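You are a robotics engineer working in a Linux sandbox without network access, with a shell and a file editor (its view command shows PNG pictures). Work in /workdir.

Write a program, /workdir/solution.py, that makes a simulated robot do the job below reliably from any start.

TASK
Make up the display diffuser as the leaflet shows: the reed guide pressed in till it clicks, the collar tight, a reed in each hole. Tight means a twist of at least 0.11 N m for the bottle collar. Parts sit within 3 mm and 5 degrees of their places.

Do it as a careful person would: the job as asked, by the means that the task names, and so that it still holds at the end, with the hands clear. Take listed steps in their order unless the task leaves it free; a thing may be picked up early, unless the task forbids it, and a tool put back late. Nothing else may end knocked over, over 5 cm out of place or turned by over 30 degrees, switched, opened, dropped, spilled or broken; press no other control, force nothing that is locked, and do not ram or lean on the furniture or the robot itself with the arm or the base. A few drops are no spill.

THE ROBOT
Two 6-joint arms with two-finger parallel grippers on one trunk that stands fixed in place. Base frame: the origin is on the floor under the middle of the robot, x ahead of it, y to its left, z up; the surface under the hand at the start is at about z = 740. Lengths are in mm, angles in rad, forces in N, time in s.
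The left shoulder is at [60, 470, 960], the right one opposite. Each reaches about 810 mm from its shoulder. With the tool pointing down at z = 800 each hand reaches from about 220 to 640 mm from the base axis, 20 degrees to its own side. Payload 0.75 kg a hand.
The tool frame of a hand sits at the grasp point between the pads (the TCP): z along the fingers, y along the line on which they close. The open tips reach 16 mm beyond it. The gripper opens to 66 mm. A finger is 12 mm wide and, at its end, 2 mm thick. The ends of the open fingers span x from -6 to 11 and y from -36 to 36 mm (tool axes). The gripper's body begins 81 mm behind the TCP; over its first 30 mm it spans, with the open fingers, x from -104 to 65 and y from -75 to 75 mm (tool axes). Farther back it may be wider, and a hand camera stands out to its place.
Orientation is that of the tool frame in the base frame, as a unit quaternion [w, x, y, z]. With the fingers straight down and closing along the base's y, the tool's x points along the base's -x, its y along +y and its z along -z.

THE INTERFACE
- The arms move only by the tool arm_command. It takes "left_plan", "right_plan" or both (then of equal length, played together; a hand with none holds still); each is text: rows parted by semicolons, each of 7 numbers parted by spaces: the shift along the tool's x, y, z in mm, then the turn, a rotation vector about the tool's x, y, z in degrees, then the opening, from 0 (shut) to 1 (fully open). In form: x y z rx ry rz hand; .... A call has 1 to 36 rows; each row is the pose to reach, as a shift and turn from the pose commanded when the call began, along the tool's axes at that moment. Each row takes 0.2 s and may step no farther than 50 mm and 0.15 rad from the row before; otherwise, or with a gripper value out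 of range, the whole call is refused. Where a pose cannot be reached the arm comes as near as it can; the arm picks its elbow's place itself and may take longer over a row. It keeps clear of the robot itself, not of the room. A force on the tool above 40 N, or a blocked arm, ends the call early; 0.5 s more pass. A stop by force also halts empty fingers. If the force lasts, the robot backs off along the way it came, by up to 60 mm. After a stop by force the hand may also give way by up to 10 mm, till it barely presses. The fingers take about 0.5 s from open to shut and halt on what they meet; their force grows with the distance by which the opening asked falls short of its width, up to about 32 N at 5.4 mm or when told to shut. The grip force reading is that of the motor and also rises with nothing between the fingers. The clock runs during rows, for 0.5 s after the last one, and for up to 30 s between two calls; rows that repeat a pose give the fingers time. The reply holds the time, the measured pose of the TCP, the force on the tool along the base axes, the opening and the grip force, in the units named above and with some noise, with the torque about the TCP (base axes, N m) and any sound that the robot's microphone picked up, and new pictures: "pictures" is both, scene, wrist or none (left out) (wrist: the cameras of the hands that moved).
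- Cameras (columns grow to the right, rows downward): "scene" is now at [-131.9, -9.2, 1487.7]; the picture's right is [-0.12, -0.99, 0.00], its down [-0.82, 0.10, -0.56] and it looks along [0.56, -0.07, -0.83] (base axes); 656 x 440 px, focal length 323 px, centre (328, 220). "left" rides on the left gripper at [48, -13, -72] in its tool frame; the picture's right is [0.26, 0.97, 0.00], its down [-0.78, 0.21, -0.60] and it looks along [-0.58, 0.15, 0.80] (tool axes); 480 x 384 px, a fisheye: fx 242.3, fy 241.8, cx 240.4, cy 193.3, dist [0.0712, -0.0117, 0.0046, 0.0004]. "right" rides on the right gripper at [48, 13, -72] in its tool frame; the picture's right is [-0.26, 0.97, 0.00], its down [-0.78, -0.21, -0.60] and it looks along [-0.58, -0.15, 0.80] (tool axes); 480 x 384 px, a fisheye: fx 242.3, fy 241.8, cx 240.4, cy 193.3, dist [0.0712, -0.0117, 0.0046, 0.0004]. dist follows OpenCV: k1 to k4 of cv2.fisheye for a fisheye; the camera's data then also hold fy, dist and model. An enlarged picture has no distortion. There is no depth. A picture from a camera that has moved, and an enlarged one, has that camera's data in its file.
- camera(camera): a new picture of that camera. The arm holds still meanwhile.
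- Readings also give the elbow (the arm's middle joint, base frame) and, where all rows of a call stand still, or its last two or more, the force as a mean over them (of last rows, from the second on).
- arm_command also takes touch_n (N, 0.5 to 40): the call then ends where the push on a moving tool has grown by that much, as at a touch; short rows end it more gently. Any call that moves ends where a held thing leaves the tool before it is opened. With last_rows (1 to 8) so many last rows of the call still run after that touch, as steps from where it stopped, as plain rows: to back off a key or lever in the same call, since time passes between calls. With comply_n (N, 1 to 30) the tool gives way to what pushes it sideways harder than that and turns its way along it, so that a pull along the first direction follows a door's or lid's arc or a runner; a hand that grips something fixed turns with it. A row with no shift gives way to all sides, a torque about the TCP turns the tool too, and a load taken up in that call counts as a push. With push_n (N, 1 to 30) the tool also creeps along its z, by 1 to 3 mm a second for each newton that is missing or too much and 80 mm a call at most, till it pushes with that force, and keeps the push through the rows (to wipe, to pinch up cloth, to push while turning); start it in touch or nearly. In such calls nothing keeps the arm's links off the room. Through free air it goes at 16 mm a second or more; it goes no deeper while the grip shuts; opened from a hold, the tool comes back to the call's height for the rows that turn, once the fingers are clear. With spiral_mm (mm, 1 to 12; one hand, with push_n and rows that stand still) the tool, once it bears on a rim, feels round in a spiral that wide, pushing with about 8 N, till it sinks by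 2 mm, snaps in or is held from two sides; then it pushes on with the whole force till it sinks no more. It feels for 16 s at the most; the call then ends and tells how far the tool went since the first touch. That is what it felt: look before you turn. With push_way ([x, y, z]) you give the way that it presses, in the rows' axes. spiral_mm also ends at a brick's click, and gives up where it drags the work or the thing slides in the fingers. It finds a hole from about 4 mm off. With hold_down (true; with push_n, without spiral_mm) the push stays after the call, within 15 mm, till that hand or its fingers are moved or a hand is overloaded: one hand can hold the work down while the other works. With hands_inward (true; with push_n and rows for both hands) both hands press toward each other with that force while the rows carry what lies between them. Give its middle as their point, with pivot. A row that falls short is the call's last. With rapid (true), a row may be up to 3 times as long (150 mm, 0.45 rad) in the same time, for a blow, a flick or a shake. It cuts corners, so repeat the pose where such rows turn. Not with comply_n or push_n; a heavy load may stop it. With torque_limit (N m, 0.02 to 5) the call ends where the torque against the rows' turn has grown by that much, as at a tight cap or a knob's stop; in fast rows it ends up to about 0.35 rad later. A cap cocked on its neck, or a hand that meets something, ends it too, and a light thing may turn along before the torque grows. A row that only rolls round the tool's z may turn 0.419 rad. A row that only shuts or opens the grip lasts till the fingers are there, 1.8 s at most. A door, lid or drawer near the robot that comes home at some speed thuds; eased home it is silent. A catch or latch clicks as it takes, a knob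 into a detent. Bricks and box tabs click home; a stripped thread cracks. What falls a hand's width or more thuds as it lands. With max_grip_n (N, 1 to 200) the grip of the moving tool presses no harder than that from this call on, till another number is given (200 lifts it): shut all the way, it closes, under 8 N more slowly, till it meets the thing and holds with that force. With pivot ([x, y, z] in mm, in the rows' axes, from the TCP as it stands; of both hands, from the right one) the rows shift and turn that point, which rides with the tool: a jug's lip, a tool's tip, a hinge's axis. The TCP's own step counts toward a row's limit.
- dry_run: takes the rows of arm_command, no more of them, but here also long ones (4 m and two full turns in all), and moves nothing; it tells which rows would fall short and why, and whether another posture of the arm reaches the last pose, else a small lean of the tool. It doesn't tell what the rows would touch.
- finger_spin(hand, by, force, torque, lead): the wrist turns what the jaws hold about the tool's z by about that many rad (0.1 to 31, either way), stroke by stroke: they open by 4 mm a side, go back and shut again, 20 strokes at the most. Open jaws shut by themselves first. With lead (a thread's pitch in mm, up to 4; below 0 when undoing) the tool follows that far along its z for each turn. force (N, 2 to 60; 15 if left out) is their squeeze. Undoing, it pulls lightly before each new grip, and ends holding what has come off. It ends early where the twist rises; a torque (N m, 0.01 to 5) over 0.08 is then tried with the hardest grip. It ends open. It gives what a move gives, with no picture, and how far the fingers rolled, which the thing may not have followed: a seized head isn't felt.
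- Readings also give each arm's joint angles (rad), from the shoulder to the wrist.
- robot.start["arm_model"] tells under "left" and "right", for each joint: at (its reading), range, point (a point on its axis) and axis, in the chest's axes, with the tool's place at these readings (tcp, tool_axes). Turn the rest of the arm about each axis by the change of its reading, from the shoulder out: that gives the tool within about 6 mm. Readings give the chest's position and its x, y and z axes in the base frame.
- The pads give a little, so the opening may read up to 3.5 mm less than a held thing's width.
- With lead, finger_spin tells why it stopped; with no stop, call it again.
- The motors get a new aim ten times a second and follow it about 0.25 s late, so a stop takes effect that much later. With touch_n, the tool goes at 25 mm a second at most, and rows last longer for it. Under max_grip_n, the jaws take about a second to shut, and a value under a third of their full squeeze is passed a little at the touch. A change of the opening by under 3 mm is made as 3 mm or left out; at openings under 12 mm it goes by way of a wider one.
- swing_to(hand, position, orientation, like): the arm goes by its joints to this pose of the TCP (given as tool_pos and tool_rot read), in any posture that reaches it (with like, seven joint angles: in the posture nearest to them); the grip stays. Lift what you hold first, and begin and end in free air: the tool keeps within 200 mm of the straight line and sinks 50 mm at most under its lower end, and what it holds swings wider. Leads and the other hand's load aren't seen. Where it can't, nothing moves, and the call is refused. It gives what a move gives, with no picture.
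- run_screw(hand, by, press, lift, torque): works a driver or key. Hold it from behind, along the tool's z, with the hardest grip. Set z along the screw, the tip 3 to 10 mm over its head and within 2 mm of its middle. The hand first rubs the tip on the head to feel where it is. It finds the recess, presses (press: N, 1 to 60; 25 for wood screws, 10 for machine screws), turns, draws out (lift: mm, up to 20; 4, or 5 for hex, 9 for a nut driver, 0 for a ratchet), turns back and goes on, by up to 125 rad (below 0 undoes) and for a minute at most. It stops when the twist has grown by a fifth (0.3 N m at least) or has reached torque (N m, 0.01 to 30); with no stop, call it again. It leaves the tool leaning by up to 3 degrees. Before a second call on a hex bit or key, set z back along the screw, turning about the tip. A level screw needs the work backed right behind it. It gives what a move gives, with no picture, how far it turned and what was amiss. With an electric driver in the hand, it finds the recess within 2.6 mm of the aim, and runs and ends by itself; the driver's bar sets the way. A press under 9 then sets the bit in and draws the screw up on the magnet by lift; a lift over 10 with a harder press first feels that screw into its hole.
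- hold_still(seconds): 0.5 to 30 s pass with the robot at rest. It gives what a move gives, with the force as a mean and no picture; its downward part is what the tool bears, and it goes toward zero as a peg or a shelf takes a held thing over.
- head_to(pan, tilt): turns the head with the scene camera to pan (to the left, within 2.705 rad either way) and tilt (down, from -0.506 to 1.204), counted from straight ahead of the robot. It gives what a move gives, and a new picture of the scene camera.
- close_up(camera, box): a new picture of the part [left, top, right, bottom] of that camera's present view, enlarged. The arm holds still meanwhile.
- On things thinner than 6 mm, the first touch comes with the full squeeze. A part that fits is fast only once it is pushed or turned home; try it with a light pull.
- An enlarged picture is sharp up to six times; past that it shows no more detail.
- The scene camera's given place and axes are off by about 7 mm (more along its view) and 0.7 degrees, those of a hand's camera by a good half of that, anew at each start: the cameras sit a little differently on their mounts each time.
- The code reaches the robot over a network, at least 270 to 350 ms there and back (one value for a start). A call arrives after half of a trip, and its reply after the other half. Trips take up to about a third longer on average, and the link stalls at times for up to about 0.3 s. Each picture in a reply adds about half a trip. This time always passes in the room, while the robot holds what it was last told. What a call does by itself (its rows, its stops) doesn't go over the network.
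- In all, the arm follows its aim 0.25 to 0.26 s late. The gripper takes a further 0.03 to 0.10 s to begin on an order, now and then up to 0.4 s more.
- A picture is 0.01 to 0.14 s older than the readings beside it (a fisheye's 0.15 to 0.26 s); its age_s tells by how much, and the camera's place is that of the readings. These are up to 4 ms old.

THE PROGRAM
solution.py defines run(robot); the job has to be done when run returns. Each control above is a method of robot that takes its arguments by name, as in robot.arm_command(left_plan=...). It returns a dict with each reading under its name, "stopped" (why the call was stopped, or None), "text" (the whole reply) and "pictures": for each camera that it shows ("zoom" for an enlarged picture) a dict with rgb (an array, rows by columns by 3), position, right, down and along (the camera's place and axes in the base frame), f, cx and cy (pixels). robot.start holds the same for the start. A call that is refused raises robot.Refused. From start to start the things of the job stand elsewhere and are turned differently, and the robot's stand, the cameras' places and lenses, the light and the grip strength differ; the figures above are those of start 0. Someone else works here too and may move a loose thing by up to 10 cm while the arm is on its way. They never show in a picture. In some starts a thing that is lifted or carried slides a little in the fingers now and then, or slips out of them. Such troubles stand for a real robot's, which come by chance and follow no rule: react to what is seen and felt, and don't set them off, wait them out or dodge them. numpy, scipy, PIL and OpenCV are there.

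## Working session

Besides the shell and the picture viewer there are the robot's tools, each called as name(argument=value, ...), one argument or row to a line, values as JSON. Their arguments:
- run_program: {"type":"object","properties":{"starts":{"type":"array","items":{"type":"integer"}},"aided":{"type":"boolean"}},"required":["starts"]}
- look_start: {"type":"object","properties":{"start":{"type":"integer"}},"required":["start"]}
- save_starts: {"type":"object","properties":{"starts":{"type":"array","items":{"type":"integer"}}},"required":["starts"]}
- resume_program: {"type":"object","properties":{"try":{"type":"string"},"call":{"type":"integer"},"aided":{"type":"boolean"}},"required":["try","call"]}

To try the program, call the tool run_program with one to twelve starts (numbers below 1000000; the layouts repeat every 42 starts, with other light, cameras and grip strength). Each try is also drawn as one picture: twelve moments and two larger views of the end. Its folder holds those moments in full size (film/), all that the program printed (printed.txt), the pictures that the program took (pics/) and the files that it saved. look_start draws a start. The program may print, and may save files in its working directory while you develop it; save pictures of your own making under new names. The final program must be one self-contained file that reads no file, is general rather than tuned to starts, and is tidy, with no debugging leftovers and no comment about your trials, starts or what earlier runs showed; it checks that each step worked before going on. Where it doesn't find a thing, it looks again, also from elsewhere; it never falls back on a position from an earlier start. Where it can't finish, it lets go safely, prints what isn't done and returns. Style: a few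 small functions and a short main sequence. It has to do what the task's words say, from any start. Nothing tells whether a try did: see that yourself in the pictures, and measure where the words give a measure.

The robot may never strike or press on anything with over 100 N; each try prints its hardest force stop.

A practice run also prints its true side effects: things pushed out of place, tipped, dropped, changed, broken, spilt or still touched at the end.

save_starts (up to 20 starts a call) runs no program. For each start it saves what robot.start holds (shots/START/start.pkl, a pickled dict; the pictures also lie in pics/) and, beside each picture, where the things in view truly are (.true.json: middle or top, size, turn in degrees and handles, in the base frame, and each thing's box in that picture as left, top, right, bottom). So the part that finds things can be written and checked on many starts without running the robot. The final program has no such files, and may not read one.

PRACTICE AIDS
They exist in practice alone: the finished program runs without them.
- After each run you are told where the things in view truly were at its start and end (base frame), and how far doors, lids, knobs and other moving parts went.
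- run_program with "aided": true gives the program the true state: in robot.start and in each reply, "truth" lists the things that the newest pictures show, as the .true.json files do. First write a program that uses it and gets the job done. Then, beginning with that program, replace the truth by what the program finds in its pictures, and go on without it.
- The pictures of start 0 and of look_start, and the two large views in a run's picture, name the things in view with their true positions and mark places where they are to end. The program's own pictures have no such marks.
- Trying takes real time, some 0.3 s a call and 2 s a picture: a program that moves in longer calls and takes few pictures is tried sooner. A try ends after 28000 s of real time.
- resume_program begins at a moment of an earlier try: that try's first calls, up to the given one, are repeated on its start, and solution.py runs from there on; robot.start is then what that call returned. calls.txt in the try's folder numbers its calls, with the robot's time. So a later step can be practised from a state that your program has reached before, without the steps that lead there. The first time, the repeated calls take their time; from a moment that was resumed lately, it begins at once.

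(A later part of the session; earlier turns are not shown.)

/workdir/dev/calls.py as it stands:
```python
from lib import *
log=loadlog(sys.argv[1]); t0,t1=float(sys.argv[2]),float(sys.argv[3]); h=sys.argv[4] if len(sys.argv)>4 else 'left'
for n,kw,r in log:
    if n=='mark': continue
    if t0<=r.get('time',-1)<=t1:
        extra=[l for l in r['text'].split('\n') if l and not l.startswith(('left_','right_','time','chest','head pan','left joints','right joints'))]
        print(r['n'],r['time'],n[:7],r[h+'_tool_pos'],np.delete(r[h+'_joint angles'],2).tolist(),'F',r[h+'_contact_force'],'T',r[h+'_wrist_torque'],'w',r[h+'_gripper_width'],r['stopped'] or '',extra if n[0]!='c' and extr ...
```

```bash
cd /workdir; cat src/p0_head.py src/p2_arm.py
```

```text
"""Make up the display diffuser: bottle, reed guide, collar, five reeds."""
import copy
from collections import namedtuple
from functools import lru_cache

import cv2
import numpy as np
from scipy.optimize import least_squares
from scipy.spatial import ConvexHull
from scipy.spatial.transform import Rotation

UP = np.array([0.0, 0.0, 1.0])


class Failed(Exception):
    """The job cannot be finished."""


class Setback(Exception):
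    """A try at a step has come to nothing."""


# ---------------------------------------------------------------- geometry

def unit(v):
    v = np.asarray(v, float)
    return v / (np.linalg.norm(v, axis=-1, keepdims=True) + 1e-12)


def length(v):
    return np.linalg.norm(v, axis=-1)


def turn(vector):
    return Rotation.from_rotvec(vector).as_matrix()


def turn_of(matrix):
    return Rotation.from_matrix(matrix).as_rotvec()


def turn_onto(a, b):
    """The least turn that takes direction a onto direction b."""
    return turn(unit(np.cross(a, b)) * angle(a, b))


def angle(a, b):
    return np.arccos(np.clip(np.sum(unit(a) * unit(b), -1), -1, 1))


def heading(azimuth):
    return np.stack([np.cos(azimuth), np.sin(azimuth), 0.0 * azimuth], -1)


def frame(axis):
    """A frame whose z is the given axis."""
    x = unit(np.cross([0.31, 0.93, 0.17], axis))
    return np.column_stack([x, np.cross(axis, x), axis])


def line(a, b, count):
    """Points and tangents along a straight edge."""
    a, b = np.array(a, float), np.array(b, float)
    steps = (np.arange(count)[:, None] + 0.5) / count
    return a + steps * (b - a), np.tile(unit(b - a), (count, 1))


def circle(centre, radius, count):
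    """Points and tangents round a level circle."""
    a = np.arange(count) * 2 * np.pi / count
    out = np.column_stack([np.cos(a), np.sin(a), 0 * a])
    return np.array(centre) + radius * out, np.cross(UP, out)


def joined(pieces):
    return tuple(np.concatenate(column) for column in zip(*pieces))


def facing(azimuth, pitch, roll=0.0):
    """The axes of a tool that leans by pitch from straight down toward azimuth."""
    return Rotation.from_euler('ZYZ', np.stack(np.broadcast_arrays(azimuth, np.pi - pitch, roll), -1)).as_matrix()


def bearing(v):
    return np.arctan2(v[..., 1], v[..., 0])


def grid(*ranges):
    """All combinations of the values, one column for each range."""
    return [column.ravel() for column in np.meshgrid(*ranges, indexing='ij')]


def box(xs, ys, zs):
    return np.column_stack(grid(xs, ys, zs)).astype(float)


class Body:
    """A thing of some shape at the place p with the axes R."""

    def __init__(self, shape, p, R=np.eye(3)):
        self.shape, self.p, self.R = shape, np.array(p, float), R

    @property
    def axis(self):
        return self.R[:, 2]

    def at(self, points):
        return self.p + np.asarray(points) @ self.R.T

    def hull(self):
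        return self.at(self.shape.corners)

    def distance(self, points):
        return self.shape.distance((points - self.p) @ self.R)

    def moved(self, shift):
        return Body(self.shape, self.p + shift, self.R)


class Block:
    """The shape of a box."""

    def __init__(self, xs, ys, zs):
        self.corners = box(xs, ys, zs)

    def distance(self, points):
        gaps = np.maximum(self.corners[0] - points, points - self.corners[-1])
        return np.maximum(np.maximum(gaps[..., 0], gaps[..., 1]), gaps[..., 2])


# ---------------------------------------------------------------- arms

UPPER_ARM, FOREARM, HAND = np.array([59.5, 0, 300]), 300.0, 199.75
LOWEST = np.array([-3.05, -1.81, 0.45, -3.05, -1.83, -3.05])
HIGHEST = np.array([3.05, 1.22, 3.10, 3.05, 2.19, 3.05])
JAWS, LIGHT_GRIP, FULL_GRIP = 66.0, 2, 200


def forward(q):
    """The TCP from the shoulder, and the tool's axes, for one or many sets of joint angles."""
    upper = Rotation.from_euler('ZY', q[..., :2])
    fore = Rotation.from_euler('ZY', np.stack([q[..., 0], q[..., 1] + q[..., 2]], -1))
    R = (fore * Rotation.from_euler('ZYZ', q[..., 3:])).as_matrix()
    return upper.apply(UPPER_ARM) + fore.apply(FOREARM * UP) + HAND * R[..., 2], R


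def inverse(p, R, near):
    """Joint angles for one or many tool poses, with the wrist posture nearest to near."""
    wrist = p - HAND * R[..., 2]
    a, b, crook = length(UPPER_ARM), FOREARM, angle(UPPER_ARM, UP)
    bend = np.arccos(np.clip((length(wrist) ** 2 - a * a - b * b) / (2 * a * b), -1, 1))
    waist = np.arctan2(wrist[..., 1], wrist[..., 0])
    shoulder = angle(wrist, UP) - crook - np.arctan2(b * np.sin(bend), a + b * np.cos(bend))
    fore = Rotation.from_euler('ZY', np.stack([waist, shoulder + bend + crook], -1)).as_matrix()
    M = np.swapaxes(fore, -1, -2) @ R
    one, other = (np.stack([waist, shoulder, bend + crook, np.arctan2(s * M[..., 1, 2], s * M[..., 0, 2]),
                            s * np.arccos(np.clip(M[..., 2, 2], -1, 1)),
                            np.arctan2(s * M[..., 2, 1], -s * M[..., 2, 0])], -1) for s in (1, -1))
    return np.where(np.abs(one - near)[..., 3:4] <= np.abs(other - near)[..., 3:4], one, other)


def gravity_levers(q):
    """How hard gravity bears on each joint, from -1 to 1."""
    fore = q[..., 1] + q[..., 2]
    roll, pitch = q[..., 3], q[..., 4]
    return np.stack([0 * fore, (np.sin(q[..., 1] + 0.2) + np.sin(fore)) / 2, np.sin(fore),
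                     -np.sin(fore) * np.sin(roll) * np.sin(pitch),
                     np.sin(fore) * np.cos(pitch) + np.cos(fore) * np.cos(roll) * np.sin(pitch), 0 * fore], -1)


def hand_solids(opening):
    """The hand as convex solids in the tool's frame, the two fingers first."""
    slices = [(16.5, -2, 8, 0, 2), (-30, -19, 22, 4, 22), (-50, -27, 28, 6, 27), (-72, -21, 21, 6, 27)]
    finger = np.vstack([box((back, front), (inner, outer), z) for z, back, front, inner, outer in slices])
    finger[:, 1] += opening / 2
    bracket = np.vstack([box(x, (-27, 27), z) for x, z in ((-40, -135), (-40, -110), (-104, -90), (-117, -113), (-70, -139))])
    return [finger, finger * [1, -1, 1], bracket, box((-21, 28), (-77, 77), (-101, -71)),
            box((20, 64), (-25, 25), (-97, -72)), box((-40, 37), (-37, 37), (-235, -100))]


@lru_cache
def hand_points(opening):
    """Points along all edges of the hand."""
    points = [np.linspace(solid[a], solid[b], int(length(solid[a] - solid[b]) / 16) + 2) for solid in hand_solids(opening)
              for corners in ConvexHull(solid).simplices for a, b in zip(corners, np.roll(corners, 1))]
    return np.unique(np.vstack(points).round(2), axis=0)


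class Arm:
    """One arm. Its joints stick, and read a little wrong; both are made up for here."""

    SPREAD = np.r_[[0.04] * 6, [0.01] * 6, [15.0, 15.0, 3.0], [5.0] * 3, [0.008] * 3]
    PLAY = np.array([3.8, 9.5, 7.0, 1.5, 1.5, 5.0]) * 1e-3
    SAG = np.array([0, -23.0, -9.7, -12.0, -7.0, 0]) * 1e-3
    STIFFNESS = np.array([43, 265, 227, 78, 37, 10.4])

    def __init__(self, robot, name):
        self.robot, self.name = robot, name
        self.side = 1 if name == 'left' else -1
        self.signs = np.array([-self.side, 1, 1, -self.side, 1, -self.side])
        model = robot.start['arm_model'][name]
        self.shoulder = np.add(model['point'][1], np.round(robot.start['chest position']))
        self.errors = np.zeros(len(self.SPREAD))
        self.sightings, self.heard, self.lost, self.drag = [], '', None, np.inf
        self.opening, self.held, self.span, self.load, self.parked = JAWS, None, 0.0, 0.0, False
        self.read(robot.start)
        self.aim = self.q.copy()
        p, R = forward(self.q)
        view = View(robot.start['pictures'][name])
        self.mount, self.lens = (R.T @ (view.p - self.shoulder - p), R.T @ view.R), view

    @property
    def base(self):
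        return self.shoulder + self.errors[12:15]

    def read(self, reply):
        self.reply = reply
        w, x, y, z = reply[self.name + '_tool_rot']
        self.q = np.delete(reply[self.name + '_joint angles'], 2) * self.signs
        self.refine(np.array(reply[self.name + '_tool_pos']), Rotation.from_quat([x, y, z, w]).as_matrix())
        self.width = reply[self.name + '_gripper_width']
        self.force, self.torque = np.array(reply[self.name + '_contact_force']), np.array(reply[self.name + '_wrist_torque'])
        self.heard += reply['text'].partition('heard:')[2].partition('\n')[0]
        return reply

    def check_hold(self, slipped=False):
        if self.held and self.width < 0.7 * self.held.shape.radius:
            self.lost, self.held, self.load = self.carried(), None, 0.0
            raise Setback('the %s has slipped out of the fingers' % self.lost.shape.name)
        if self.held and (slipped or abs(self.width - self.span) > 3):
            self.span = self.width
            raise Setback('the %s has slid in the fingers' % self.held.shape.name)

    def carried(self):
        p, R = self.pose()
        return Body(self.held.shape, p + R @ self.held.p, R @ self.held.R)

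    def carry(self, part):
        p, R = self.pose()
        self.held, self.load, self.span = Body(part.shape, (part.p - p) @ R, R.T @ part.R), part.shape.weight, self.width

    def refine(self, p, R):
        """Sharpen the rounded joint readings with the tool's read pose."""
        places, axes = forward(self.q + np.vstack([np.zeros(6), 1e-4 * np.eye(6)]))
        gaps = np.hstack([(places + self.shoulder - p) / 0.1, turn_of(axes @ R.T) / 2e-3])
        slopes = (gaps[1:] - gaps[0]).T / 1e-4
        self.q = self.q - np.linalg.solve(slopes.T @ slopes + np.eye(6) / 1e-6, slopes.T @ gaps[0])

    def pose(self, q=None, errors=None):
        """The true pose of the tool."""
        q, e = self.q if q is None else q, self.errors if errors is None else errors
        p, R = forward(q + e[:6] + e[6:12] * gravity_levers(q))
        return p + self.shoulder + e[12:15], R

    def joints(self, p, R, near=np.zeros(6)):
        """The joint readings at which the tool truly has this pose."""
        e = self.errors
        q = inverse(p - self.base, R, near) - e[:6]
        return q - e[6:12] * gravity_levers(q)

    def camera_pose(self, q=None, errors=None):
        e = self.errors if errors is None else errors
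        p, R = self.pose(q, e)
        return p + R @ (self.mount[0] + e[15:18]), R @ turn(e[18:21]) @ self.mount[1]

    def solids(self):
        p, R = self.pose()
        elbow, wrist = np.array(self.reply[self.name + '_elbow']), p - HAND * R[:, 2]
        joint = box((-40, 40), (-40, 40), (-40, 40))
        return [p + solid @ R.T for solid in hand_solids(self.width)] + [np.vstack([elbow + joint, wrist + joint])]

    def command(self, path, **options):
        """Aim the motors at these joint angles, one after the other; true if nothing stopped the arm."""
        if min(aim[2] for aim in path) < LOWEST[2] - 0.15:
            raise Setback('the %s arm cannot reach so far' % self.name)
        p, R = forward(self.aim)
        places, axes = forward(np.array(path))
        rows = np.hstack([(places - p) @ R, np.degrees(turn_of(R.T @ axes))])
        plan = ';'.join(' '.join('%.3f' % v for v in [*row, self.opening / JAWS]) for row in rows)
        reply = self.read(self.robot.arm_command(**{self.name + '_plan': plan}, **options))
        free = not reply['stopped'] and 'out of reach' not in reply['text']
        self.aim, self.parked = np.array(path[-1]) if free else self.q + self.sag(self.q), False
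        if self.held and not free:
            self.read(self.robot.hold_still(seconds=1.0))
        self.check_hold('left the tool' in reply['text'])
        return free

    def follow(self, path, step=40.0, **options):
        """Like command, with as many rows put in between as the robot needs."""
        rows = [self.aim]
        for aim in path:
            gap = aim - rows[-1]
            count = int(max(np.abs(gap) @ [650, 650, 450, 200, 200, 0] / step, np.abs(gap).sum() / 0.14)) + 1
            rows += list(rows[-1] + gap * np.arange(1, count + 1)[:, None] / count)
        return all(self.command(rows[i:i + 20], **options) for i in range(1, len(rows), 20))

    def levers(self, q, tip=np.zeros(3)):
        """How far, in metres, a point that rides with the tool rises for each joint's turn."""
        places, axes = forward(q + np.vstack([np.zeros(6), 1e-4 * np.eye(6)]))
        heights = (places + axes @ tip)[:, 2]
        return (heights[1:] - heights[0]) / 0.1

    def sag(self, q):
        """What the aim has to be ahead of the joints to bear the arm and its load."""
        return self.SAG * gravity_levers(q) + self.load * self.levers(q) / self.STIFFNESS

    def aims(self, path):
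        """The aims that take the sagging, sticking joints along a path."""
        return [goal + self.sag(goal) + self.PLAY * np.clip((goal - since) / 0.002, -1, 1)
                for since, goal in zip([self.q, *path], path)]

    def swing(self, goal):
        """Go through free air, joint by joint."""
        aim = np.clip(self.aims([goal])[0], LOWEST - [0, 0, 0.1, 0, 0, 0], HIGHEST)
        p, R = forward(aim)
        x, y, z, w = Rotation.from_matrix(R).as_quat().tolist()
        try:
            self.read(self.robot.swing_to(hand=self.name, position=(p + self.shoulder).tolist(), orientation=[w, x, y, z],
                                          like=np.insert(aim * self.signs, 2, 0).tolist()))
            self.aim = aim
        except self.robot.Refused:
            self.follow([aim])

    def straight(self, p, R, step=15.0):
        """The joint angles along a straight way to a pose."""
        start, axes = self.pose()
        swivel = turn_of(R @ axes.T)
        count = int(max(length(p - start) / step, length(swivel) / 0.08)) + 1
        path = [self.q]
        for share in np.arange(1, count + 1) / count:
            path.append(self.joints(start + share * (p - start), turn(share * swivel) @ axes, path[-1]))
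        return path[1:]

    def glide(self, p, R, step=15.0, **options):
        return self.follow(self.aims(self.straight(p, R, step)), **options)

    def off(self, p, R, tip=np.zeros(3)):
        """How far a point that rides with the tool is from where this pose has it."""
        here, axes = self.pose()
        return here - p + (axes - R) @ tip

    def poise(self, p, R, tip=np.zeros(3), way=-UP, within=0.5):
        """Come to a pose along the given way, again and again till it is met, with every joint ready to go on."""
        self.goal = goal = self.joints(p, R, self.q)
        run_up = goal - self.joints(p - 5 * way, R, goal)
        play = self.PLAY * np.where(run_up > 0, 1, -1)
        aim = goal + self.sag(goal) + play
        for attempt in range(10):
            back = aim - run_up - 2.5 * play
            if not self.follow([back, back, (back + aim) / 2, aim, aim, aim - 0.8 * play * (np.abs(run_up) < 1e-3)]):
                raise Setback('the %s hand was stopped' % self.name)
            miss = self.off(p, R, tip)
            if max(length(np.cross(miss, way)), abs(miss @ way) / 3) < within * (1 + attempt / 8):
                return
            aim = aim + (goal - self.q) * max(0.9 - 0.2 * attempt, 0.4)

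    def advance(self, shift, step=1.5, **options):
        """Move on in a straight line from the pose last come to, so slowly that the joints do not stray."""
        p, R = self.pose(self.goal)
        count = int(length(shift) / step - 0.01) + 1
        path = [self.joints(p + shift * k / count, R, self.goal) for k in range(count + 1)]
        self.goal = path[-1]
        return self.follow([self.aim + q - path[0] for q in path[1:]], **options)

    def feel(self, shift, lag=3.0, step=1.5):
        """Move on in short steps, till the tool falls behind by more than its joints stick; true if it went all the way."""
        start, way, behind = self.pose()[0], unit(shift), [0.0]
        for k in range(1, int(length(shift) / step) + 12):
            if not self.advance(step * way):
                return False
            gone = (self.pose()[0] - start) @ way
            behind.append(k * step - gone)
            if gone > length(shift) - step / 2 or behind[-1] > min(behind[-5:]) + lag * (1 if gone > 3 else 1.8):
                break
        return gone > length(shift) - step / 2

    def bear(self, newtons, over, tip=np.zeros(3)):
        """Press down harder by so much, and keep the tip over its place."""
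        aim = self.aim - newtons * self.levers(self.q, tip) / self.STIFFNESS
        p, R = forward(aim)
        here, axes = self.pose()
        return self.follow([inverse(p + 0.6 * (over - here - axes @ tip) * [1, 1, 0], R, aim)])

    def ease(self):
        """Stop pressing."""
        self.follow([(self.aim + self.q + self.sag(self.q)) / 2, self.q + self.sag(self.q)])

    def rest(self, seconds=0.5):
        self.read(self.robot.hold_still(seconds=seconds))
        self.check_hold()

    def grip(self, opening):
        if opening != self.opening:
            self.opening, self.held, self.load = opening, None, 0.0
            self.command([self.aim] * 2, **({} if opening else {'max_grip_n': FULL_GRIP}))

    def picture(self, around=None, radius=None):
        """A picture from the hand's camera: the whole, or a close-up of a ball round a point."""
        self.rest()
        if around is None:
            view = View(self.robot.camera(camera=self.name)['pictures'][self.name])
        else:
            view = close_up(self.robot, self.name, self.lens.placed(*self.camera_pose()), around, radius)
        return view.placed(*self.camera_pose())

    def look(self, board):
        """Take a picture, and learn from the board in it where the hand truly is."""
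        view = self.picture().without_robot()
        view.R = board.rough_axes(view, 0.11)
        fit = board.place_camera([view], (5, 4, 3))
        if fit.support > 0.6 and fit.count > 110:
            self.sightings.append((self.q, fit.p, fit.R, np.linalg.inv(fit.weight)))
            self.learn()

    def learn(self):
        """Fit the arm's errors to all sightings of the board; one that disagrees with the rest counts for little."""
        q, p, R, scatter = map(np.array, zip(*self.sightings))
        whiten = np.linalg.inv(np.linalg.cholesky(scatter + np.diag([0.4] * 3 + [0.0018] * 3) ** 2))

        def gaps(x):
            places, axes = self.camera_pose(q, x * self.SPREAD)
            gap = np.hstack([places - p, turn_of(axes @ np.swapaxes(R, 1, 2))])
            return np.r_[np.einsum('nij,nj->ni', whiten, gap).ravel(), x]

        for loss in ('soft_l1', 'cauchy'):
            self.errors = least_squares(gaps, self.errors / self.SPREAD, loss=loss, f_scale=2).x * self.SPREAD
```

```bash
cd /workdir; sed -n 237,522p runs/039_start130/trace.txt | grep -E "twists|height_on|STEP|lower_into" | head -60; cd dev; python3 calls.py 039_start130 690 1110 left | grep -E "w (39|40|38|37|41)" | awk '{print}' | head -120
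```

```text
 307  603.0 STEP screw_collar
 326  638.0 lower_into(left, bottle@[491.  19. 799.] tilt 0.0, 51.00, 16, 5)
 362  699.5 twists [0.06, 0.04] drag inf F [-6.   4.9  9.5]
 368  712.4  height_on(left, collar, bottle@[491.  19. 799.] tilt 0.0, 47.34)
 371  714.2  = height_on 48.33
 388  743.4  twists [0.08, 0.08, 0.07, 0.09] drag 0.08 F [-3.5  2.7 16.4]
 394  756.5  height_on(left, collar, bottle@[491.1  18.6 799. ] tilt 0.0, 44.15)
 397  758.3  = height_on 47.67
 415  793.6  twists [0.07, 0.06, -0.01, 0.09, 0.05, 0.1] drag 0.065 F [-4.5  3.4 12.8]
 421  806.9  height_on(left, collar, bottle@[490.2  19.6 799. ] tilt 0.0, 41.50)
 424  808.8  = height_on 46.89
 441  841.2  twists [0.07, 0.06, 0.04, 0.04, 0.06] drag 0.06 F [-5.   4.3 18.7]
 447  854.2  height_on(left, collar, bottle@[489.   21.3 799. ] tilt 0.0, 44.34)
 450  856.1  = height_on 45.83
 468  888.6  twists [0.05, 0.04, 0.08, 0.1, 0.09] drag 0.06 F [-3.3  2.3 12.6]
 474  900.7  height_on(left, collar, bottle@[486.4  25.2 799. ] tilt 0.0, 41.50)
 477  902.5  = height_on 44.87
 490  923.2  twists [] drag 0.06 F [ 4.7 -6.3 17.1]
 495  931.5  height_on(left, collar, bottle@[485.8  26.2 799. ] tilt 0.0, 46.05)
 498  933.4  = height_on 44.84
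 517  966.7  twists [0.05, 0.04, 0.06, 0.09, 0.05] drag 0.05 F [-3.4  2.8 15.6]
 523  978.8  height_on(left, collar, bottle@[484.4  25.9 799. ] tilt 0.0, 41.50)
 526  980.6  = height_on 44.44
 545 1013.7  twists [0.07, 0.09, 0.09, 0.1, 0.12] drag 0.05 F [-3.2  2.1 13.4]
 551 1025.5  height_on(left, collar, bottle@[483.1  27.8 799. ] tilt 0.0, 41.50)
 554 1027.3  = height_on 43.58
 572 1058.1  twists [0.07, 0.07, 0.07, 0.09, 0.05] drag 0.05 F [-1.7  2.  15.8]
 578 1069.4  height_on(left, collar, bottle@[482.2  28.6 799. ] tilt 0.0, 41.50)
 581 1071.2  = height_on 43.03
 599 1102.2  twists [0.04, 0.03, 0.09, 0.11, 0.08] drag 0.05 F [-3.5  1.9 13.8]
 605 1113.6  height_on(left, collar, bottle@[482.2  28.9 799. ] tilt 0.0, 41.50)
 608 1115.4  = height_on 42.31
356 690.3 arm_com [491.2, 19.6, 863.5] [0.763, 0.833, 0.97, 0.168, 0.99, -0.26] F [-1.5, 1.0, 1.6] T [0.05, 0.06, 0.01] w 40.8  
357 691.4 arm_com [491.6, 19.0, 862.9] [0.763, 0.834, 0.97, 0.168, 0.986, -0.262] F [-0.4, 0.3, 0.9] T [0.06, 0.04, 0.01] w 40.8  
358 692.4 arm_com [491.8, 18.8, 862.8] [0.763, 0.834, 0.97, 0.168, 0.984, -0.262] F [-0.1, 0.3, 1.0] T [0.03, 0.04, 0.08] w 40.8  
359 693.4 arm_com [490.6, 19.0, 860.8] [0.764, 0.836, 0.97, 0.162, 0.986, -0.262] F [-1.9, 1.0, 4.6] T [-0.05, -0.18, -0.05] w 40.8  
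360 694.5 arm_com [490.2, 19.3, 860.6] [0.764, 0.836, 0.97, 0.162, 0.99, -0.262] F [-0.4, 0.4, 7.7] T [0.04, -0.25, 0.01] w 40.8  
361 697.0 arm_com [491.8, 19.4, 861.3] [0.719, 0.909, 0.833, 0.305, 1.141, -0.733] F [-4.7, 3.5, 8.9] T [0.08, -0.25, 0.06] w 40.8  
362 699.5 arm_com [492.3, 18.7, 861.7] [0.696, 1.014, 0.632, 0.363, 1.321, -1.028] F [-6.0, 4.9, 9.5] T [0.05, -0.18, 0.04] w 40.8  
363 700.7 arm_com [493.2, 18.0, 862.0] [0.696, 1.021, 0.618, 0.361, 1.326, -1.026] F [6.3, -4.9, 4.2] T [0.19, 0.08, -0.11] w 40.8  
381 730.4 arm_com [489.4, 16.9, 858.0] [0.869, 0.986, 0.67, -0.188, 1.278, 0.972] F [2.9, -4.7, 6.2] T [0.17, 0.12, 0.03] w 40.4  
382 731.8 hold_st [489.5, 16.8, 858.0] [0.869, 0.983, 0.677, -0.188, 1.272, 0.972] F [3.5, -5.6, 4.6] T [0.17, 0.12, -0.02] w 40.4  
383 732.8 arm_com [489.0, 16.8, 857.7] [0.869, 0.981, 0.682, -0.187, 1.269, 0.972] F [3.7, -5.5, 10.0] T [-0.12, 0.05, 0.02] w 40.4  
384 733.8 arm_com [486.2, 18.0, 854.8] [0.873, 0.981, 0.691, -0.188, 1.274, 0.974] F [1.1, -0.9, 14.2] T [-0.28, -0.16, -0.08] w 39.8  
385 736.4 arm_com [486.4, 19.9, 855.7] [0.84, 0.895, 0.855, -0.089, 1.122, 0.539] F [6.3, -6.9, 13.9] T [0.06, -0.11, 0.08] w 39.6  
386 738.9 arm_com [487.6, 21.0, 856.9] [0.796, 0.869, 0.906, 0.051, 1.07, 0.054] F [4.0, -5.6, 14.9] T [0.11, -0.13, 0.08] w 39.6  
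387 741.3 arm_com [489.6, 21.0, 857.3] [0.75, 0.901, 0.846, 0.197, 1.129, -0.442] F [-5.1, 4.1, 17.6] T [0.14, -0.21, 0.07] w 39.6  
388 743.4 arm_com [490.3, 20.9, 857.7] [0.726, 0.958, 0.74, 0.271, 1.232, -0.768] F [-3.5, 2.7, 16.4] T [-0.02, -0.28, 0.09] w 39.6  
389 744.7 arm_com [490.8, 20.3, 858.3] [0.724, 0.958, 0.737, 0.274, 1.234, -0.771] F [5.5, -4.4, 3.5] T [0.22, 0.1, 0.07] w 39.6  
406 775.1 arm_com [485.6, 18.1, 854.9] [0.916, 1.044, 0.583, -0.326, 1.374, 1.33] F [-5.0, 5.2, 0.3] T [-0.09, -0.09, 0.02] w 40.8  
407 776.5 hold_st [485.7, 18.2, 854.9] [0.916, 1.044, 0.583, -0.326, 1.374, 1.33] F [-5.0, 3.8, -0.7] T [-0.04, -0.07, 0.01] w 40.8  
408 777.6 arm_com [485.6, 18.2, 854.6] [0.916, 1.044, 0.586, -0.326, 1.37, 1.328] F [4.1, -5.9, 10.0] T [-0.01, -0.01, 0.06] w 40.8  
409 778.6 arm_com [485.1, 18.4, 854.1] [0.916, 1.04, 0.593, -0.326, 1.368, 1.328] F [-1.2, 0.9, 15.6] T [-0.2, -0.22, -0.1] w 40.8  
410 782.0 arm_com [483.9, 20.9, 855.2] [0.89, 0.876, 0.913, -0.269, 1.084, 0.965] F [9.0, -9.3, 13.8] T [-0.08, -0.1, 0.07] w 40.8  
411 784.5 arm_com [484.5, 23.0, 856.9] [0.841, 0.794, 1.066, -0.119, 0.909, 0.483] F [6.9, -8.0, 14.4] T [-0.01, -0.06, 0.06] w 40.8  
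412 786.9 arm_com [486.4, 24.5, 851.4] [0.784, 0.792, 1.091, 0.098, 0.873, -0.077] F [-1.3, -0.7, 15.9] T [-0.15, -0.14, -0.01] w 40.8  
413 789.3 arm_com [488.4, 27.2, 847.8] [0.723, 0.843, 1.011, 0.3, 0.981, -0.623] F [-0.9, -0.3, 13.5] T [-0.02, -0.19, 0.09] w 39.6  
414 792.1 arm_com [490.8, 26.9, 847.7] [0.682, 0.96, 0.792, 0.398, 1.208, -1.04] F [-3.3, 2.9, 13.3] T [-0.02, -0.06, 0.05] w 39.6  
415 793.6 arm_com [491.3, 26.3, 847.6] [0.674, 1.009, 0.695, 0.414, 1.292, -1.134] F [-4.5, 3.4, 12.8] T [0.02, -0.16, 0.1] w 39.6  
416 794.8 arm_com [491.8, 25.8, 848.1] [0.674, 1.011, 0.691, 0.417, 1.292, -1.134] F [6.7, -5.0, 4.8] T [0.14, 0.06, -0.08] w 39.6  
433 825.2 arm_com [483.3, 18.9, 857.0] [0.885, 1.023, 0.6, -0.216, 1.367, 1.18] F [-5.6, 6.9, 0.6] T [-0.14, -0.07, -0.07] w 39.8  
434 826.6 hold_st [483.3, 18.9, 857.0] [0.885, 1.023, 0.6, -0.215, 1.368, 1.18] F [-6.3, 7.7, 0.2] T [-0.08, -0.05, -0.05] w 39.8  
435 827.7 arm_com [483.1, 19.1, 856.7] [0.885, 1.019, 0.606, -0.215, 1.365, 1.182] F [1.3, -0.7, 7.0] T [-0.25, -0.17, 0.0] w 39.8  
436 828.9 arm_com [482.3, 19.7, 856.5] [0.885, 1.011, 0.627, -0.218, 1.353, 1.18] F [2.2, -2.6, 14.7] T [-0.19, -0.21, -0.06] w 39.8  
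437 831.5 arm_com [481.7, 22.4, 857.6] [0.859, 0.897, 0.846, -0.148, 1.161, 0.778] F [5.1, -5.6, 15.5] T [-0.05, -0.05, 0.07] w 39.8  
438 834.0 arm_com [482.9, 24.5, 858.5] [0.819, 0.843, 0.948, -0.023, 1.058, 0.304] F [4.6, -6.0, 15.3] T [0.0, -0.08, 0.06] w 39.8  
439 836.6 arm_com [485.5, 24.7, 858.9] [0.773, 0.853, 0.932, 0.126, 1.068, -0.194] F [-2.1, 0.0, 17.6] T [0.04, 0.01, 0.04] w 39.6  
440 839.0 arm_com [487.6, 25.4, 859.1] [0.731, 0.904, 0.838, 0.25, 1.168, -0.67] F [-0.4, -1.4, 17.9] T [0.1, -0.1, 0.04] w 39.6  
441 841.2 arm_com [489.1, 25.0, 859.0] [0.709, 0.995, 0.663, 0.309, 1.325, -0.981] F [-5.0, 4.3, 18.7] T [0.01, -0.16, 0.06] w 39.6  
442 842.5 arm_com [489.0, 25.3, 859.7] [0.707, 0.99, 0.674, 0.311, 1.318, -0.984] F [6.8, -4.6, 3.6] T [0.18, -0.07, 0.01] w 39.6  
460 873.3 arm_com [483.7, 22.3, 853.7] [0.88, 1.002, 0.651, -0.213, 1.333, 1.18] F [0.3, -2.9, 3.1] T [0.04, 0.08, -0.04] w 40.8  
461 874.6 hold_st [483.8, 22.3, 853.7] [0.88, 1.002, 0.651, -0.213, 1.333, 1.18] F [0.7, -2.1, 3.3] T [0.0, 0.08, -0.02] w 40.8  
462 875.7 arm_com [483.6, 22.4, 853.5] [0.88, 1.002, 0.653, -0.215, 1.332, 1.18] F [-3.2, 4.5, 6.8] T [-0.26, -0.17, -0.03] w 40.8  
463 876.7 arm_com [483.2, 22.5, 853.1] [0.881, 0.998, 0.661, -0.215, 1.326, 1.18] F [3.2, -3.6, 16.2] T [-0.14, -0.08, -0.02] w 40.8  
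464 879.3 arm_com [482.4, 24.0, 854.3] [0.855, 0.89, 0.871, -0.148, 1.138, 0.775] F [7.8, -7.4, 13.6] T [-0.06, -0.09, 0.05] w 40.8  
465 881.8 arm_com [483.0, 25.3, 855.1] [0.815, 0.843, 0.96, -0.014, 1.045, 0.298] F [5.9, -7.5, 15.6] T [0.02, -0.02, 0.04] w 40.8  
466 884.2 arm_com [483.3, 27.6, 846.9] [0.77, 0.864, 0.946, 0.131, 1.061, -0.201] F [-0.7, 0.0, 15.0] T [0.01, -0.12, 0.08] w 39.6  
467 886.6 arm_com [485.8, 27.8, 846.5] [0.73, 0.92, 0.846, 0.251, 1.166, -0.674] F [2.0, -2.2, 15.2] T [0.09, -0.02, 0.1] w 39.8  
468 888.6 arm_com [486.6, 27.8, 845.9] [0.709, 1.004, 0.689, 0.307, 1.309, -0.977] F [-3.3, 2.3, 12.6] T [0.0, -0.15, 0.09] w 39.6  
469 889.9 arm_com [486.7, 27.8, 846.4] [0.709, 1.004, 0.686, 0.307, 1.312, -0.979] F [1.9, -2.5, 2.0] T [0.11, 0.07, 0.01] w 39.6  
487 919.6 arm_com [483.3, 23.1, 854.6] [0.846, 1.056, 0.529, -0.106, 1.433, 1.026] F [-7.6, 7.8, 0.4] T [-0.06, -0.07, 0.05] w 40.8  
488 920.9 hold_st [483.3, 23.0, 854.8] [0.846, 1.056, 0.527, -0.106, 1.433, 1.026] F [-6.0, 6.2, 0.2] T [-0.03, -0.07, 0.03] w 40.8  
489 922.2 arm_com [483.3, 22.7, 854.5] [0.846, 1.059, 0.522, -0.105, 1.436, 1.026] F [2.2, -3.1, 10.9] T [0.06, 0.05, 0.01] w 40.8  
490 923.2 arm_com [483.0, 22.7, 853.9] [0.846, 1.059, 0.522, -0.105, 1.436, 1.026] F [4.7, -6.3, 17.1] T [-0.04, -0.01, -0.01] w 40.8  
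491 924.6 arm_com [482.6, 23.1, 856.0] [0.846, 1.056, 0.524, -0.103, 1.442, 1.026] F [-7.0, 7.8, -1.7] T [-0.01, -0.04, 0.0] w 40.8  
509 950.9 arm_com [483.3, 21.5, 849.7] [0.883, 1.007, 0.654, -0.222, 1.325, 1.192] F [0.3, -0.1, 1.0] T [-0.1, 0.01, -0.04] w 40.8  
510 952.2 hold_st [483.3, 21.5, 849.7] [0.883, 1.007, 0.654, -0.222, 1.325, 1.192] F [-0.4, 0.4, 1.2] T [-0.1, 0.04, -0.06] w 40.8  
511 953.2 arm_com [483.2, 22.8, 848.6] [0.883, 1.004, 0.668, -0.223, 1.318, 1.194] F [2.9, -3.0, 8.0] T [-0.21, -0.13, 0.04] w 40.8  
512 954.3 arm_com [483.0, 23.1, 847.9] [0.883, 1.007, 0.663, -0.227, 1.325, 1.194] F [-2.2, 1.7, 15.7] T [-0.18, -0.08, -0.01] w 40.8  
513 957.0 arm_com [482.1, 24.8, 848.8] [0.857, 0.895, 0.88, -0.152, 1.127, 0.784] F [6.0, -8.2, 14.2] T [-0.03, -0.01, 0.05] w 40.8  
514 959.5 arm_com [481.2, 26.4, 849.5] [0.82, 0.841, 0.984, -0.03, 1.021, 0.316] F [4.2, -5.5, 13.6] T [-0.12, -0.11, 0.04] w 40.6  
515 962.0 arm_com [482.3, 27.7, 846.5] [0.773, 0.846, 0.986, 0.127, 1.019, -0.192] F [-0.5, 0.3, 16.1] T [-0.01, -0.11, 0.06] w 39.6  
516 964.4 arm_com [484.3, 28.2, 846.5] [0.731, 0.894, 0.899, 0.257, 1.117, -0.67] F [-1.4, 0.6, 14.6] T [-0.04, -0.15, 0.09] w 39.6  
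517 966.7 arm_com [484.9, 27.9, 846.3] [0.71, 0.974, 0.747, 0.309, 1.265, -0.981] F [-3.4, 2.8, 15.6] T [0.02, -0.1, 0.05] w 39.6  
518 967.9 arm_com [484.7, 28.0, 846.8] [0.71, 0.974, 0.747, 0.311, 1.269, -0.986] F [-4.4, 3.8, -0.1] T [-0.12, 0.01, -0.01] w 39.6  
537 999.1 arm_com [480.8, 23.7, 856.4] [0.85, 1.016, 0.604, -0.112, 1.388, 1.033] F [5.0, -6.4, 4.2] T [0.12, 0.16, -0.03] w 40.8  
538 1000.5 hold_st [480.9, 23.6, 856.4] [0.85, 1.016, 0.606, -0.112, 1.386, 1.033] F [5.4, -6.2, 3.1] T [0.08, 0.1, -0.03] w 40.8  
539 1001.5 arm_com [480.3, 24.1, 855.9] [0.85, 1.019, 0.597, -0.11, 1.395, 1.031] F [-1.2, 1.1, 7.2] T [-0.16, -0.09, 0.0] w 40.8  
540 1002.5 arm_com [480.2, 24.1, 855.0] [0.85, 1.021, 0.597, -0.112, 1.395, 1.031] F [3.1, -4.1, 18.2] T [0.05, -0.07, -0.02] w 40.8  
541 1005.0 arm_com [479.8, 25.9, 855.4] [0.831, 0.939, 0.757, -0.052, 1.262, 0.613] F [6.5, -8.8, 13.9] T [0.03, -0.11, 0.07] w 40.8  
542 1007.5 arm_com [480.1, 27.3, 855.7] [0.801, 0.904, 0.826, 0.033, 1.203, 0.166] F [3.4, -4.5, 13.2] T [-0.02, -0.2, 0.09] w 40.8  
543 1010.0 arm_com [481.4, 28.4, 852.2] [0.77, 0.927, 0.798, 0.126, 1.229, -0.283] F [-0.9, 1.2, 15.0] T [0.0, -0.19, 0.09] w 40.6  
544 1012.5 arm_com [482.6, 30.2, 848.4] [0.744, 0.99, 0.689, 0.194, 1.328, -0.717] F [-2.6, 1.2, 12.9] T [-0.07, -0.22, 0.1] w 39.6  
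545 1013.7 arm_com [483.4, 30.3, 848.1] [0.738, 1.012, 0.646, 0.204, 1.365, -0.817] F [-3.2, 2.1, 13.4] T [-0.01, -0.27, 0.12] w 39.6  
546 1014.9 arm_com [483.5, 30.2, 848.4] [0.738, 1.011, 0.649, 0.206, 1.361, -0.817] F [6.8, -5.4, 2.6] T [0.11, 0.06, 0.03] w 39.6  
564 1043.3 arm_com [482.4, 24.5, 853.1] [0.848, 1.026, 0.592, -0.11, 1.391, 1.038] F [3.6, -4.6, 7.3] T [0.07, 0.08, 0.06] w 40.8  
565 1044.7 hold_st [482.5, 24.4, 853.1] [0.848, 1.026, 0.593, -0.11, 1.389, 1.038] F [3.5, -5.1, 6.4] T [0.11, 0.05, 0.03] w 40.8  
566 1045.7 arm_com [481.7, 25.1, 852.4] [0.848, 1.03, 0.588, -0.11, 1.398, 1.038] F [-5.0, 5.8, 6.2] T [-0.15, -0.12, -0.03] w 40.6  
567 1046.8 arm_com [481.3, 25.2, 851.9] [0.848, 1.025, 0.6, -0.11, 1.388, 1.038] F [4.9, -5.3, 16.3] T [0.07, -0.08, -0.01] w 40.6  
568 1049.2 arm_com [480.2, 26.5, 849.2] [0.831, 0.953, 0.75, -0.056, 1.265, 0.625] F [1.9, -3.5, 11.5] T [-0.14, -0.18, 0.07] w 39.8  
569 1051.6 arm_com [480.4, 27.3, 849.8] [0.801, 0.922, 0.813, 0.03, 1.21, 0.176] F [0.3, -1.8, 11.9] T [-0.01, -0.27, 0.07] w 39.6  
570 1054.2 arm_com [481.3, 27.2, 849.7] [0.775, 0.932, 0.794, 0.115, 1.225, -0.267] F [2.2, -2.1, 16.2] T [0.01, -0.1, 0.07] w 39.6  
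571 1056.9 arm_com [482.2, 27.2, 849.7] [0.75, 0.986, 0.691, 0.187, 1.319, -0.7] F [-2.9, 1.7, 17.0] T [0.07, -0.22, 0.09] w 39.6  
572 1058.1 arm_com [482.3, 27.3, 849.7] [0.745, 1.005, 0.656, 0.201, 1.351, -0.81] F [-1.7, 2.0, 15.8] T [0.1, -0.24, 0.05] w 39.6  
573 1059.4 arm_com [483.0, 26.7, 850.2] [0.744, 1.009, 0.646, 0.202, 1.353, -0.812] F [3.0, -3.2, 6.3] T [0.21, 0.1, 0.02] w 39.6  
591 1087.7 arm_com [481.7, 25.5, 852.2] [0.848, 1.03, 0.588, -0.115, 1.398, 1.038] F [-6.5, 6.3, -0.8] T [-0.02, -0.04, 0.0] w 40.6  
592 1089.2 hold_st [481.8, 25.4, 852.3] [0.848, 1.03, 0.588, -0.115, 1.398, 1.038] F [-5.2, 5.6, -1.2] T [-0.05, -0.08, 0.0] w 40.6  
593 1090.2 arm_com [480.6, 26.4, 847.6] [0.848, 1.049, 0.567, -0.113, 1.417, 1.038] F [-6.0, 6.0, 3.1] T [-0.2, -0.16, 0.02] w 40.6  
594 1091.2 arm_com [480.4, 26.4, 846.8] [0.848, 1.049, 0.567, -0.113, 1.419, 1.038] F [-2.9, 2.5, 14.5] T [-0.17, -0.09, -0.02] w 40.6  
595 1093.7 arm_com [479.0, 27.9, 844.6] [0.831, 0.96, 0.752, -0.061, 1.269, 0.627] F [7.6, -7.6, 11.6] T [0.04, -0.11, 0.04] w 39.8  
596 1096.1 arm_com [479.3, 29.0, 845.4] [0.805, 0.922, 0.824, 0.021, 1.204, 0.183] F [7.6, -8.4, 11.7] T [0.16, -0.11, 0.03] w 39.6  
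597 1098.5 arm_com [480.2, 28.4, 845.2] [0.777, 0.941, 0.792, 0.106, 1.23, -0.265] F [-1.0, 0.6, 12.8] T [0.03, -0.13, 0.09] w 39.6  
598 1101.0 arm_com [480.9, 28.6, 844.9] [0.75, 0.988, 0.702, 0.185, 1.314, -0.705] F [-2.7, 1.5, 14.7] T [0.07, -0.18, 0.11] w 39.6  
599 1102.2 arm_com [480.9, 28.6, 844.9] [0.747, 1.002, 0.677, 0.195, 1.337, -0.806] F [-3.5, 1.9, 13.8] T [0.1, -0.12, 0.08] w 39.6  
600 1103.5 arm_com [481.1, 28.4, 845.3] [0.747, 1.0, 0.679, 0.199, 1.333, -0.808] F [4.3, -4.2, 5.4] T [0.15, 0.13, 0.03] w 39.6  
```

```bash
cd /workdir; ls runs/039_start130 | head -30; ls runs/039_start130/pics | tail -80 | tr '\n' ' '; cat runs/039_start130/printed.txt | tail -30; cat dev/hook.py
```

```text
calls.txt
f0105_001.jpg
f0105_002.jpg
f0105_003.jpg
f0116_004.jpg
f0116_005.jpg
f0116_006.jpg
f0116_007.jpg
f0120_008.jpg
f0120_009.jpg
f0120_010.jpg
f0120_011.jpg
f0131_012.jpg
f0131_013.jpg
f0131_014.jpg
f0131_015.jpg
f0135_016.jpg
f0149_017.jpg
f0149_018.jpg
f0149_019.jpg
f0155_020.jpg
f0155_021.jpg
f0155_022.jpg
f0155_023.jpg
f0155_024.jpg
f0155_025.jpg
f0161_026.jpg
f0161_027.jpg
f0161_028.jpg
f0161_029.jpg
633_zoom.json 633_zoom.png 635_zoom.json 635_zoom.png 661_zoom.json 661_zoom.png 663_zoom.json 663_zoom.png 678_zoom.json 678_zoom.png 689_zoom.json 689_zoom.png 695_zoom.json 695_zoom.png 697_zoom.json 697_zoom.png 702_zoom.json 702_zoom.png 706_zoom.json 706_zoom.png 707_zoom.json 707_zoom.png 708_zoom.json 708_zoom.png 715_zoom.json 715_zoom.png 719_zoom.json 719_zoom.png 724_zoom.json 724_zoom.png 729_zoom.json 729_zoom.png 733_zoom.json 733_zoom.png 743_zoom.json 743_zoom.png 748_zoom.json 748_zoom.png 753_zoom.json 753_zoom.png 759_zoom.json 759_zoom.png 764_zoom.json 764_zoom.png 774_zoom.json 774_zoom.png 779_zoom.json 779_zoom.png 783_zoom.json 783_zoom.png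 791_zoom.json 791_zoom.png 795_zoom.json 795_zoom.png 804_zoom.json 804_zoom.png 812_zoom.json 812_zoom.png 816_zoom.json 816_zoom.png 824_zoom.json 824_zoom.png 830_zoom.json 830_zoom.png 838_zoom.json 838_zoom.png 846_zoom.json 846_zoom.png 851_zoom.json 851_zoom.png 861_zoom.json 861_zoom.png 869_zoom.json 869_zoom.png 877_zoom.json 877_zoom.png 885_zoom.json 885_zoom.png 894_zoom.json 894_zoom.png t1140 Setback: the collar has slid in the fingers
t1164 Setback: the left arm was stopped on its way
t1174 Setback: the left hand was stopped
t1178 Setback: the collar has slipped out of the fingers
t1684 Stopped: the collar is nowhere to be seen. Not done: the collar, a reed, a reed, a reed, a reed, a reed.
t=1684 calls 835 survey 94; bottle 82; guide 210

import pickle, time, io, os, sys, traceback, functools, builtins
np.set_printoptions(precision=2, suppress=True, linewidth=200)
NAMES={'bottle':'diffuser bottle','reed guide':'reed guide','collar':'bottle collar','plinth':'teak plinth'}
class Recorder:
    def __init__(s, robot):
        s.r=robot; s.start=robot.start; s.Refused=robot.Refused; s.log=[]; s.truth={}; s.t=0; s.n=0; s.reeds=[]; s.note(robot.start); s.depth=0; s.bench=None; s.f=open('trace.txt','w'); s.k=0
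    def note(s,r):
        s.t=r.get('time',s.t)
        if r.get('truth'): s.reeds=[o for o in r['truth'] if o['name']=='diffuser reed']
        for o in r.get('truth') or []: s.truth[o['name']]=dict(o,t=s.t)
    def say(s,*a): s.f.write('%4d %6.1f %s%s\n'%(s.n,s.t,' '*s.depth,' '.join(map(str,a)))); s.f.flush()
    def __getattr__(s,name):
        def f(**kw):
            try: r=getattr(s.r,name)(**kw)
            except s.Refused as e: s.n+=1; s.say('REFUSED',name,str(e)[:200]); raise
            s.n+=1; s.log.append((name,kw,dict(r,n=s.n,pictures={k:dict(v,rgb=cv2.imencode('.jpg',v['rgb'],[1,93])[1]) for k,v in (r.get('pictures') or {}).items()}))); s.note(r)
            extra=[l for l in r['text'].split('\n') if l and not l.startswith(('left_','right_','time','chest','head pan','left joints','right joints'))]
            if r['stopped'] or (extra and name in('arm_command','hold_still')): s.say('!!',name,r['stopped'] or '',' | '.join(extra)[:200])
            return r
        return f
    def mark(s,tag,**kw): s.log.append(('mark',{'tag':tag},dict(kw,n=s.n)))
    def save(s): pickle.dump(s.log,open('log.pkl','wb'))
    def keep(s,name,obj):
        G=globals()
        class P(pickle.Pickler):
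            def persistent_id(_,o):
                if o is s: return 'robot'
                if isinstance(o,(type,Shape,Plinth,Leaflet,Mouth)) :
                    for k,v in G.items():
                        if v is o and (not isinstance(o,type) or o.__module__==G['__name__']): return k
            def reducer_override(_,o):
                if not isinstance(o,(type,Shape,Recorder,tuple)) and type(o).__module__==G['__name__'] and hasattr(o,'__dict__') and not callable(o): return (object.__new__,(type(o),),o.__dict__)
                return NotImplemented
        with open('state_%d.pkl'%s.n,'wb') as f: P(f).dump((s.n,s.truth,name,obj))
        s.say('KEPT',name)
    def load(s,path):
        G=globals()
        class U(pickle.Unpickler):
            def persistent_load(_,k): return s if k=='robot' else G[k]
        s.n,s.truth,name,obj=U(open(path,'rb')).load(); return name,obj
REC=None
def shift_():
    t=REC.truth.get('diffuser parts board')
    return np.r_[REC.bench.board.centre[:2]-t['centre'][:2],0] if t and REC.bench else np.zeros(3)
def brief(o):
    if isinstance(o,Body):
        n=getattr(o.shape,'name','block'); x='%s@%s tilt %.1f'%(n,(o.p-shift_()).round(1),np.degrees(angle(o.axis,UP)))
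        return x+(' m%.1f s%.2f n%d'%(o.merit,getattr(o,'support',0),getattr(o,'count',0)) if hasattr(o,'merit') else '')
    if isinstance(o,Arm): return o.name
    if isinstance(o,Pick): return 'pick(%s cost %.1f lean %.0f grip %.1f)'%(o.arm.name,o.cost,np.degrees(lean_of(o.held)),(PAD-o.held.p)@o.held.axis)
    if isinstance(o,Shape): return o.name
    if isinstance(o,np.ndarray): return str(o.round(1)) if o.shape==(3,) else 'z'+str(o[:,2]) if o.shape==(3,3) else str(o) if o.size<7 else ''
    if isinstance(o,(float,np.floating)): return '%.2f'%o
    if isinstance(o,(int,bool,np.bool_,str)): return str(o)
    if isinstance(o,(list,tuple)): return '['+', '.join(filter(None,map(brief,o[:12])))+']'
    return ''
def true_of(name):
    t=REC.truth.get(NAMES.get(name))
    return 'TRUE %s tilt %s yaw %s'%(t['centre'],t['tilt'],t['yaw']) if t and t['t']>REC.t-8 else ''
def traced(fn,name,enter=True):
    @functools.wraps(fn)
    def w(*a,**k):
        head='%s(%s)'%(name,', '.join(filter(None,map(brief,a))))
        if enter: REC.say(head)
        REC.depth+=1
        try: r=fn(*a,**k)
        except Exception as e: REC.depth-=1; REC.say('xx',name,type(e).__name__,e); raise
        REC.depth-=1
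        if not enter: REC.say(head,'->',brief(r))
        elif r is not None: REC.say('=',name,brief(r))
        return r
    return w
def overlay(views,body,tag):
    ims=[]
    for v in views:
        im=v.rgb.copy(); im[v.hidden>0,2]=120
        for u in v.project(body.at(body.shape.edges((v.p-body.p)@body.R)[0])):
            if np.abs(u).max()<3000: cv2.circle(im,tuple(np.int32(u*16)),16,(0,255,0),-1,cv2.LINE_AA,4)
        ims.append(cv2.resize(im,None,fx=384/len(im),fy=384/len(im),interpolation=cv2.INTER_AREA))
    im=np.hstack(ims); cv2.putText(im,'%d %s m%.1f s%.2f'%(REC.n,tag,body.merit,body.support),(5,30),0,.6,(255,255,0),2); REC.k+=1
    cv2.imwrite('f%04d_%03d.jpg'%(REC.n,REC.k),im[...,::-1])
def instrument():
    G=globals()
    for n in 'travel calibrate inspect locate anchored clasp take check_grip let_go put_down fetch lower_into height_on press_home twist best_stroke tighten find_holes find_reeds take_reed sight_reed stand_reed empty_holes recover watch'.split()+EXTRA:
        if n in G: G[n]=traced(G[n],n)
    for n in ('feel','grip'): setattr(Arm,n,traced(getattr(Arm,n),n,False))
    Bench.guesses=traced(Bench.guesses,'guesses',False); Bench.reeds_in=traced(Bench.reeds_in,'reeds_in',False)
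    poise=Arm.poise
    def poise_(arm,p,R,tip=np.zeros(3),*a,**k):
        n=REC.n; r=poise(arm,p,R,tip,*a,**k); REC.say('poise',arm.name,'tries',REC.n-n,'miss',arm.off(p,R,tip),'F',arm.force,'q',arm.q); return r
    Arm.poise=poise_
    feel=Arm.feel
    def feel_(arm,*a,**k):
        p=arm.pose()[0]; r=feel(arm,*a,**k); REC.say(' went',arm.pose()[0]-p,'F',arm.force,'w',arm.width); return r
    Arm.feel=feel_
    bear=Arm.bear
    def bear_(arm,*a,**k):
        r=bear(arm,*a,**k); REC.say('bear',arm.pose()[0]-shift_(),'F',arm.force,arm.heard); return r
    Arm.bear=bear_
    tw=G['twist']
    def tw_(arm,*a):
        k=len(REC.log); r=tw(arm,*a); REC.say('twists',[x[2][arm.name+'_wrist_torque'][2] for x in REC.log[k+2:] if x[0]=='arm_command'],'drag',arm.drag,'F',arm.force); return r
    G['twist']=tw_
    search0=G['search']
    def search_(views,bodies,*a):
        t=time.process_time(); r=search0(views,bodies,*a); who=sys._getframe(1).f_code.co_name
        if who=='search_near': who=sys._getframe(2).f_code.co_name
        if who=='<genexpr>': who=sys._getframe(3).f_code.co_name
        if who!='resting':
            REC.say('fit',who,len(views),brief(r),'d',(r.p-bodies[0].p).round(1),true_of(r.shape.name),'%.1fs'%(time.process_time()-t)); overlay(views,r,who)
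            REC.mark('fit',who=who,name=r.shape.name,p=r.p,R=r.R,p0=bodies[0].p,R0=bodies[0].R,views=[(v.call,v.p,v.R,np.packbits(v.hidden>0)) for v in views],truth=dict(REC.truth),reeds=REC.reeds,shift=shift_())
        return r
    G['search']=search_
    vinit=View.__init__
    def vinit_(v,pic): vinit(v,pic); v.call=REC.n
    View.__init__=vinit_
    binit=Bench.__init__
    def binit_(b,*a): binit(b,*a); REC.bench=b; REC.say('board',b.board.centre,'shift',shift_())
    Bench.__init__=binit_
    pers=G['persevere']
    def pers_(bench,step,*a,**k):
        name=getattr(step,'__name__','step'); REC.keep(name,bench); REC.say('STEP',name); t=REC.t
        r=pers(bench,step,*a,**k); REC.times.append('%s %.0f'%(name.split('_')[-1],REC.t-t)); REC.save()
        if name==STOP_AFTER: raise KeyboardInterrupt
        return r
    G['persevere']=pers_
    def print_(*a): builtins.print('t%.0f'%REC.t,*a); REC.say('PRINT',*a)
    G['print']=print_
RESUME,STOP_AFTER,EXTRA=None,None,[]
run0=run
def run(robot):
    global REC
    REC=Recorder(robot); REC.times=[]; instrument(); G=globals()
    if RESUME:
        import glob
        for path in glob.glob(RESUME):
            name,bench=REC.load(path)
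            if all(np.allclose(a.reply[a.name+'_joint angles'],robot.start[a.name+'_joint angles'],atol=0.004) for a in bench.arms): break
        REC.bench=bench; G['set_up']=lambda robot:bench; build0=G['build']
        def build_(bench,steps):
            del steps[:[s[0].__name__ for s in steps].index(name)+len(bench.standing)]; return build0(bench,steps)
        G['build']=build_
    try: run0(REC)
    except KeyboardInterrupt: pass
    except Exception: builtins.print(''.join(traceback.format_exc().splitlines(True)[-7:])); REC.say(traceback.format_exc())
    finally: REC.save(); builtins.print('t=%.0f calls %d'%(REC.t,REC.n),'; '.join(REC.times))
```

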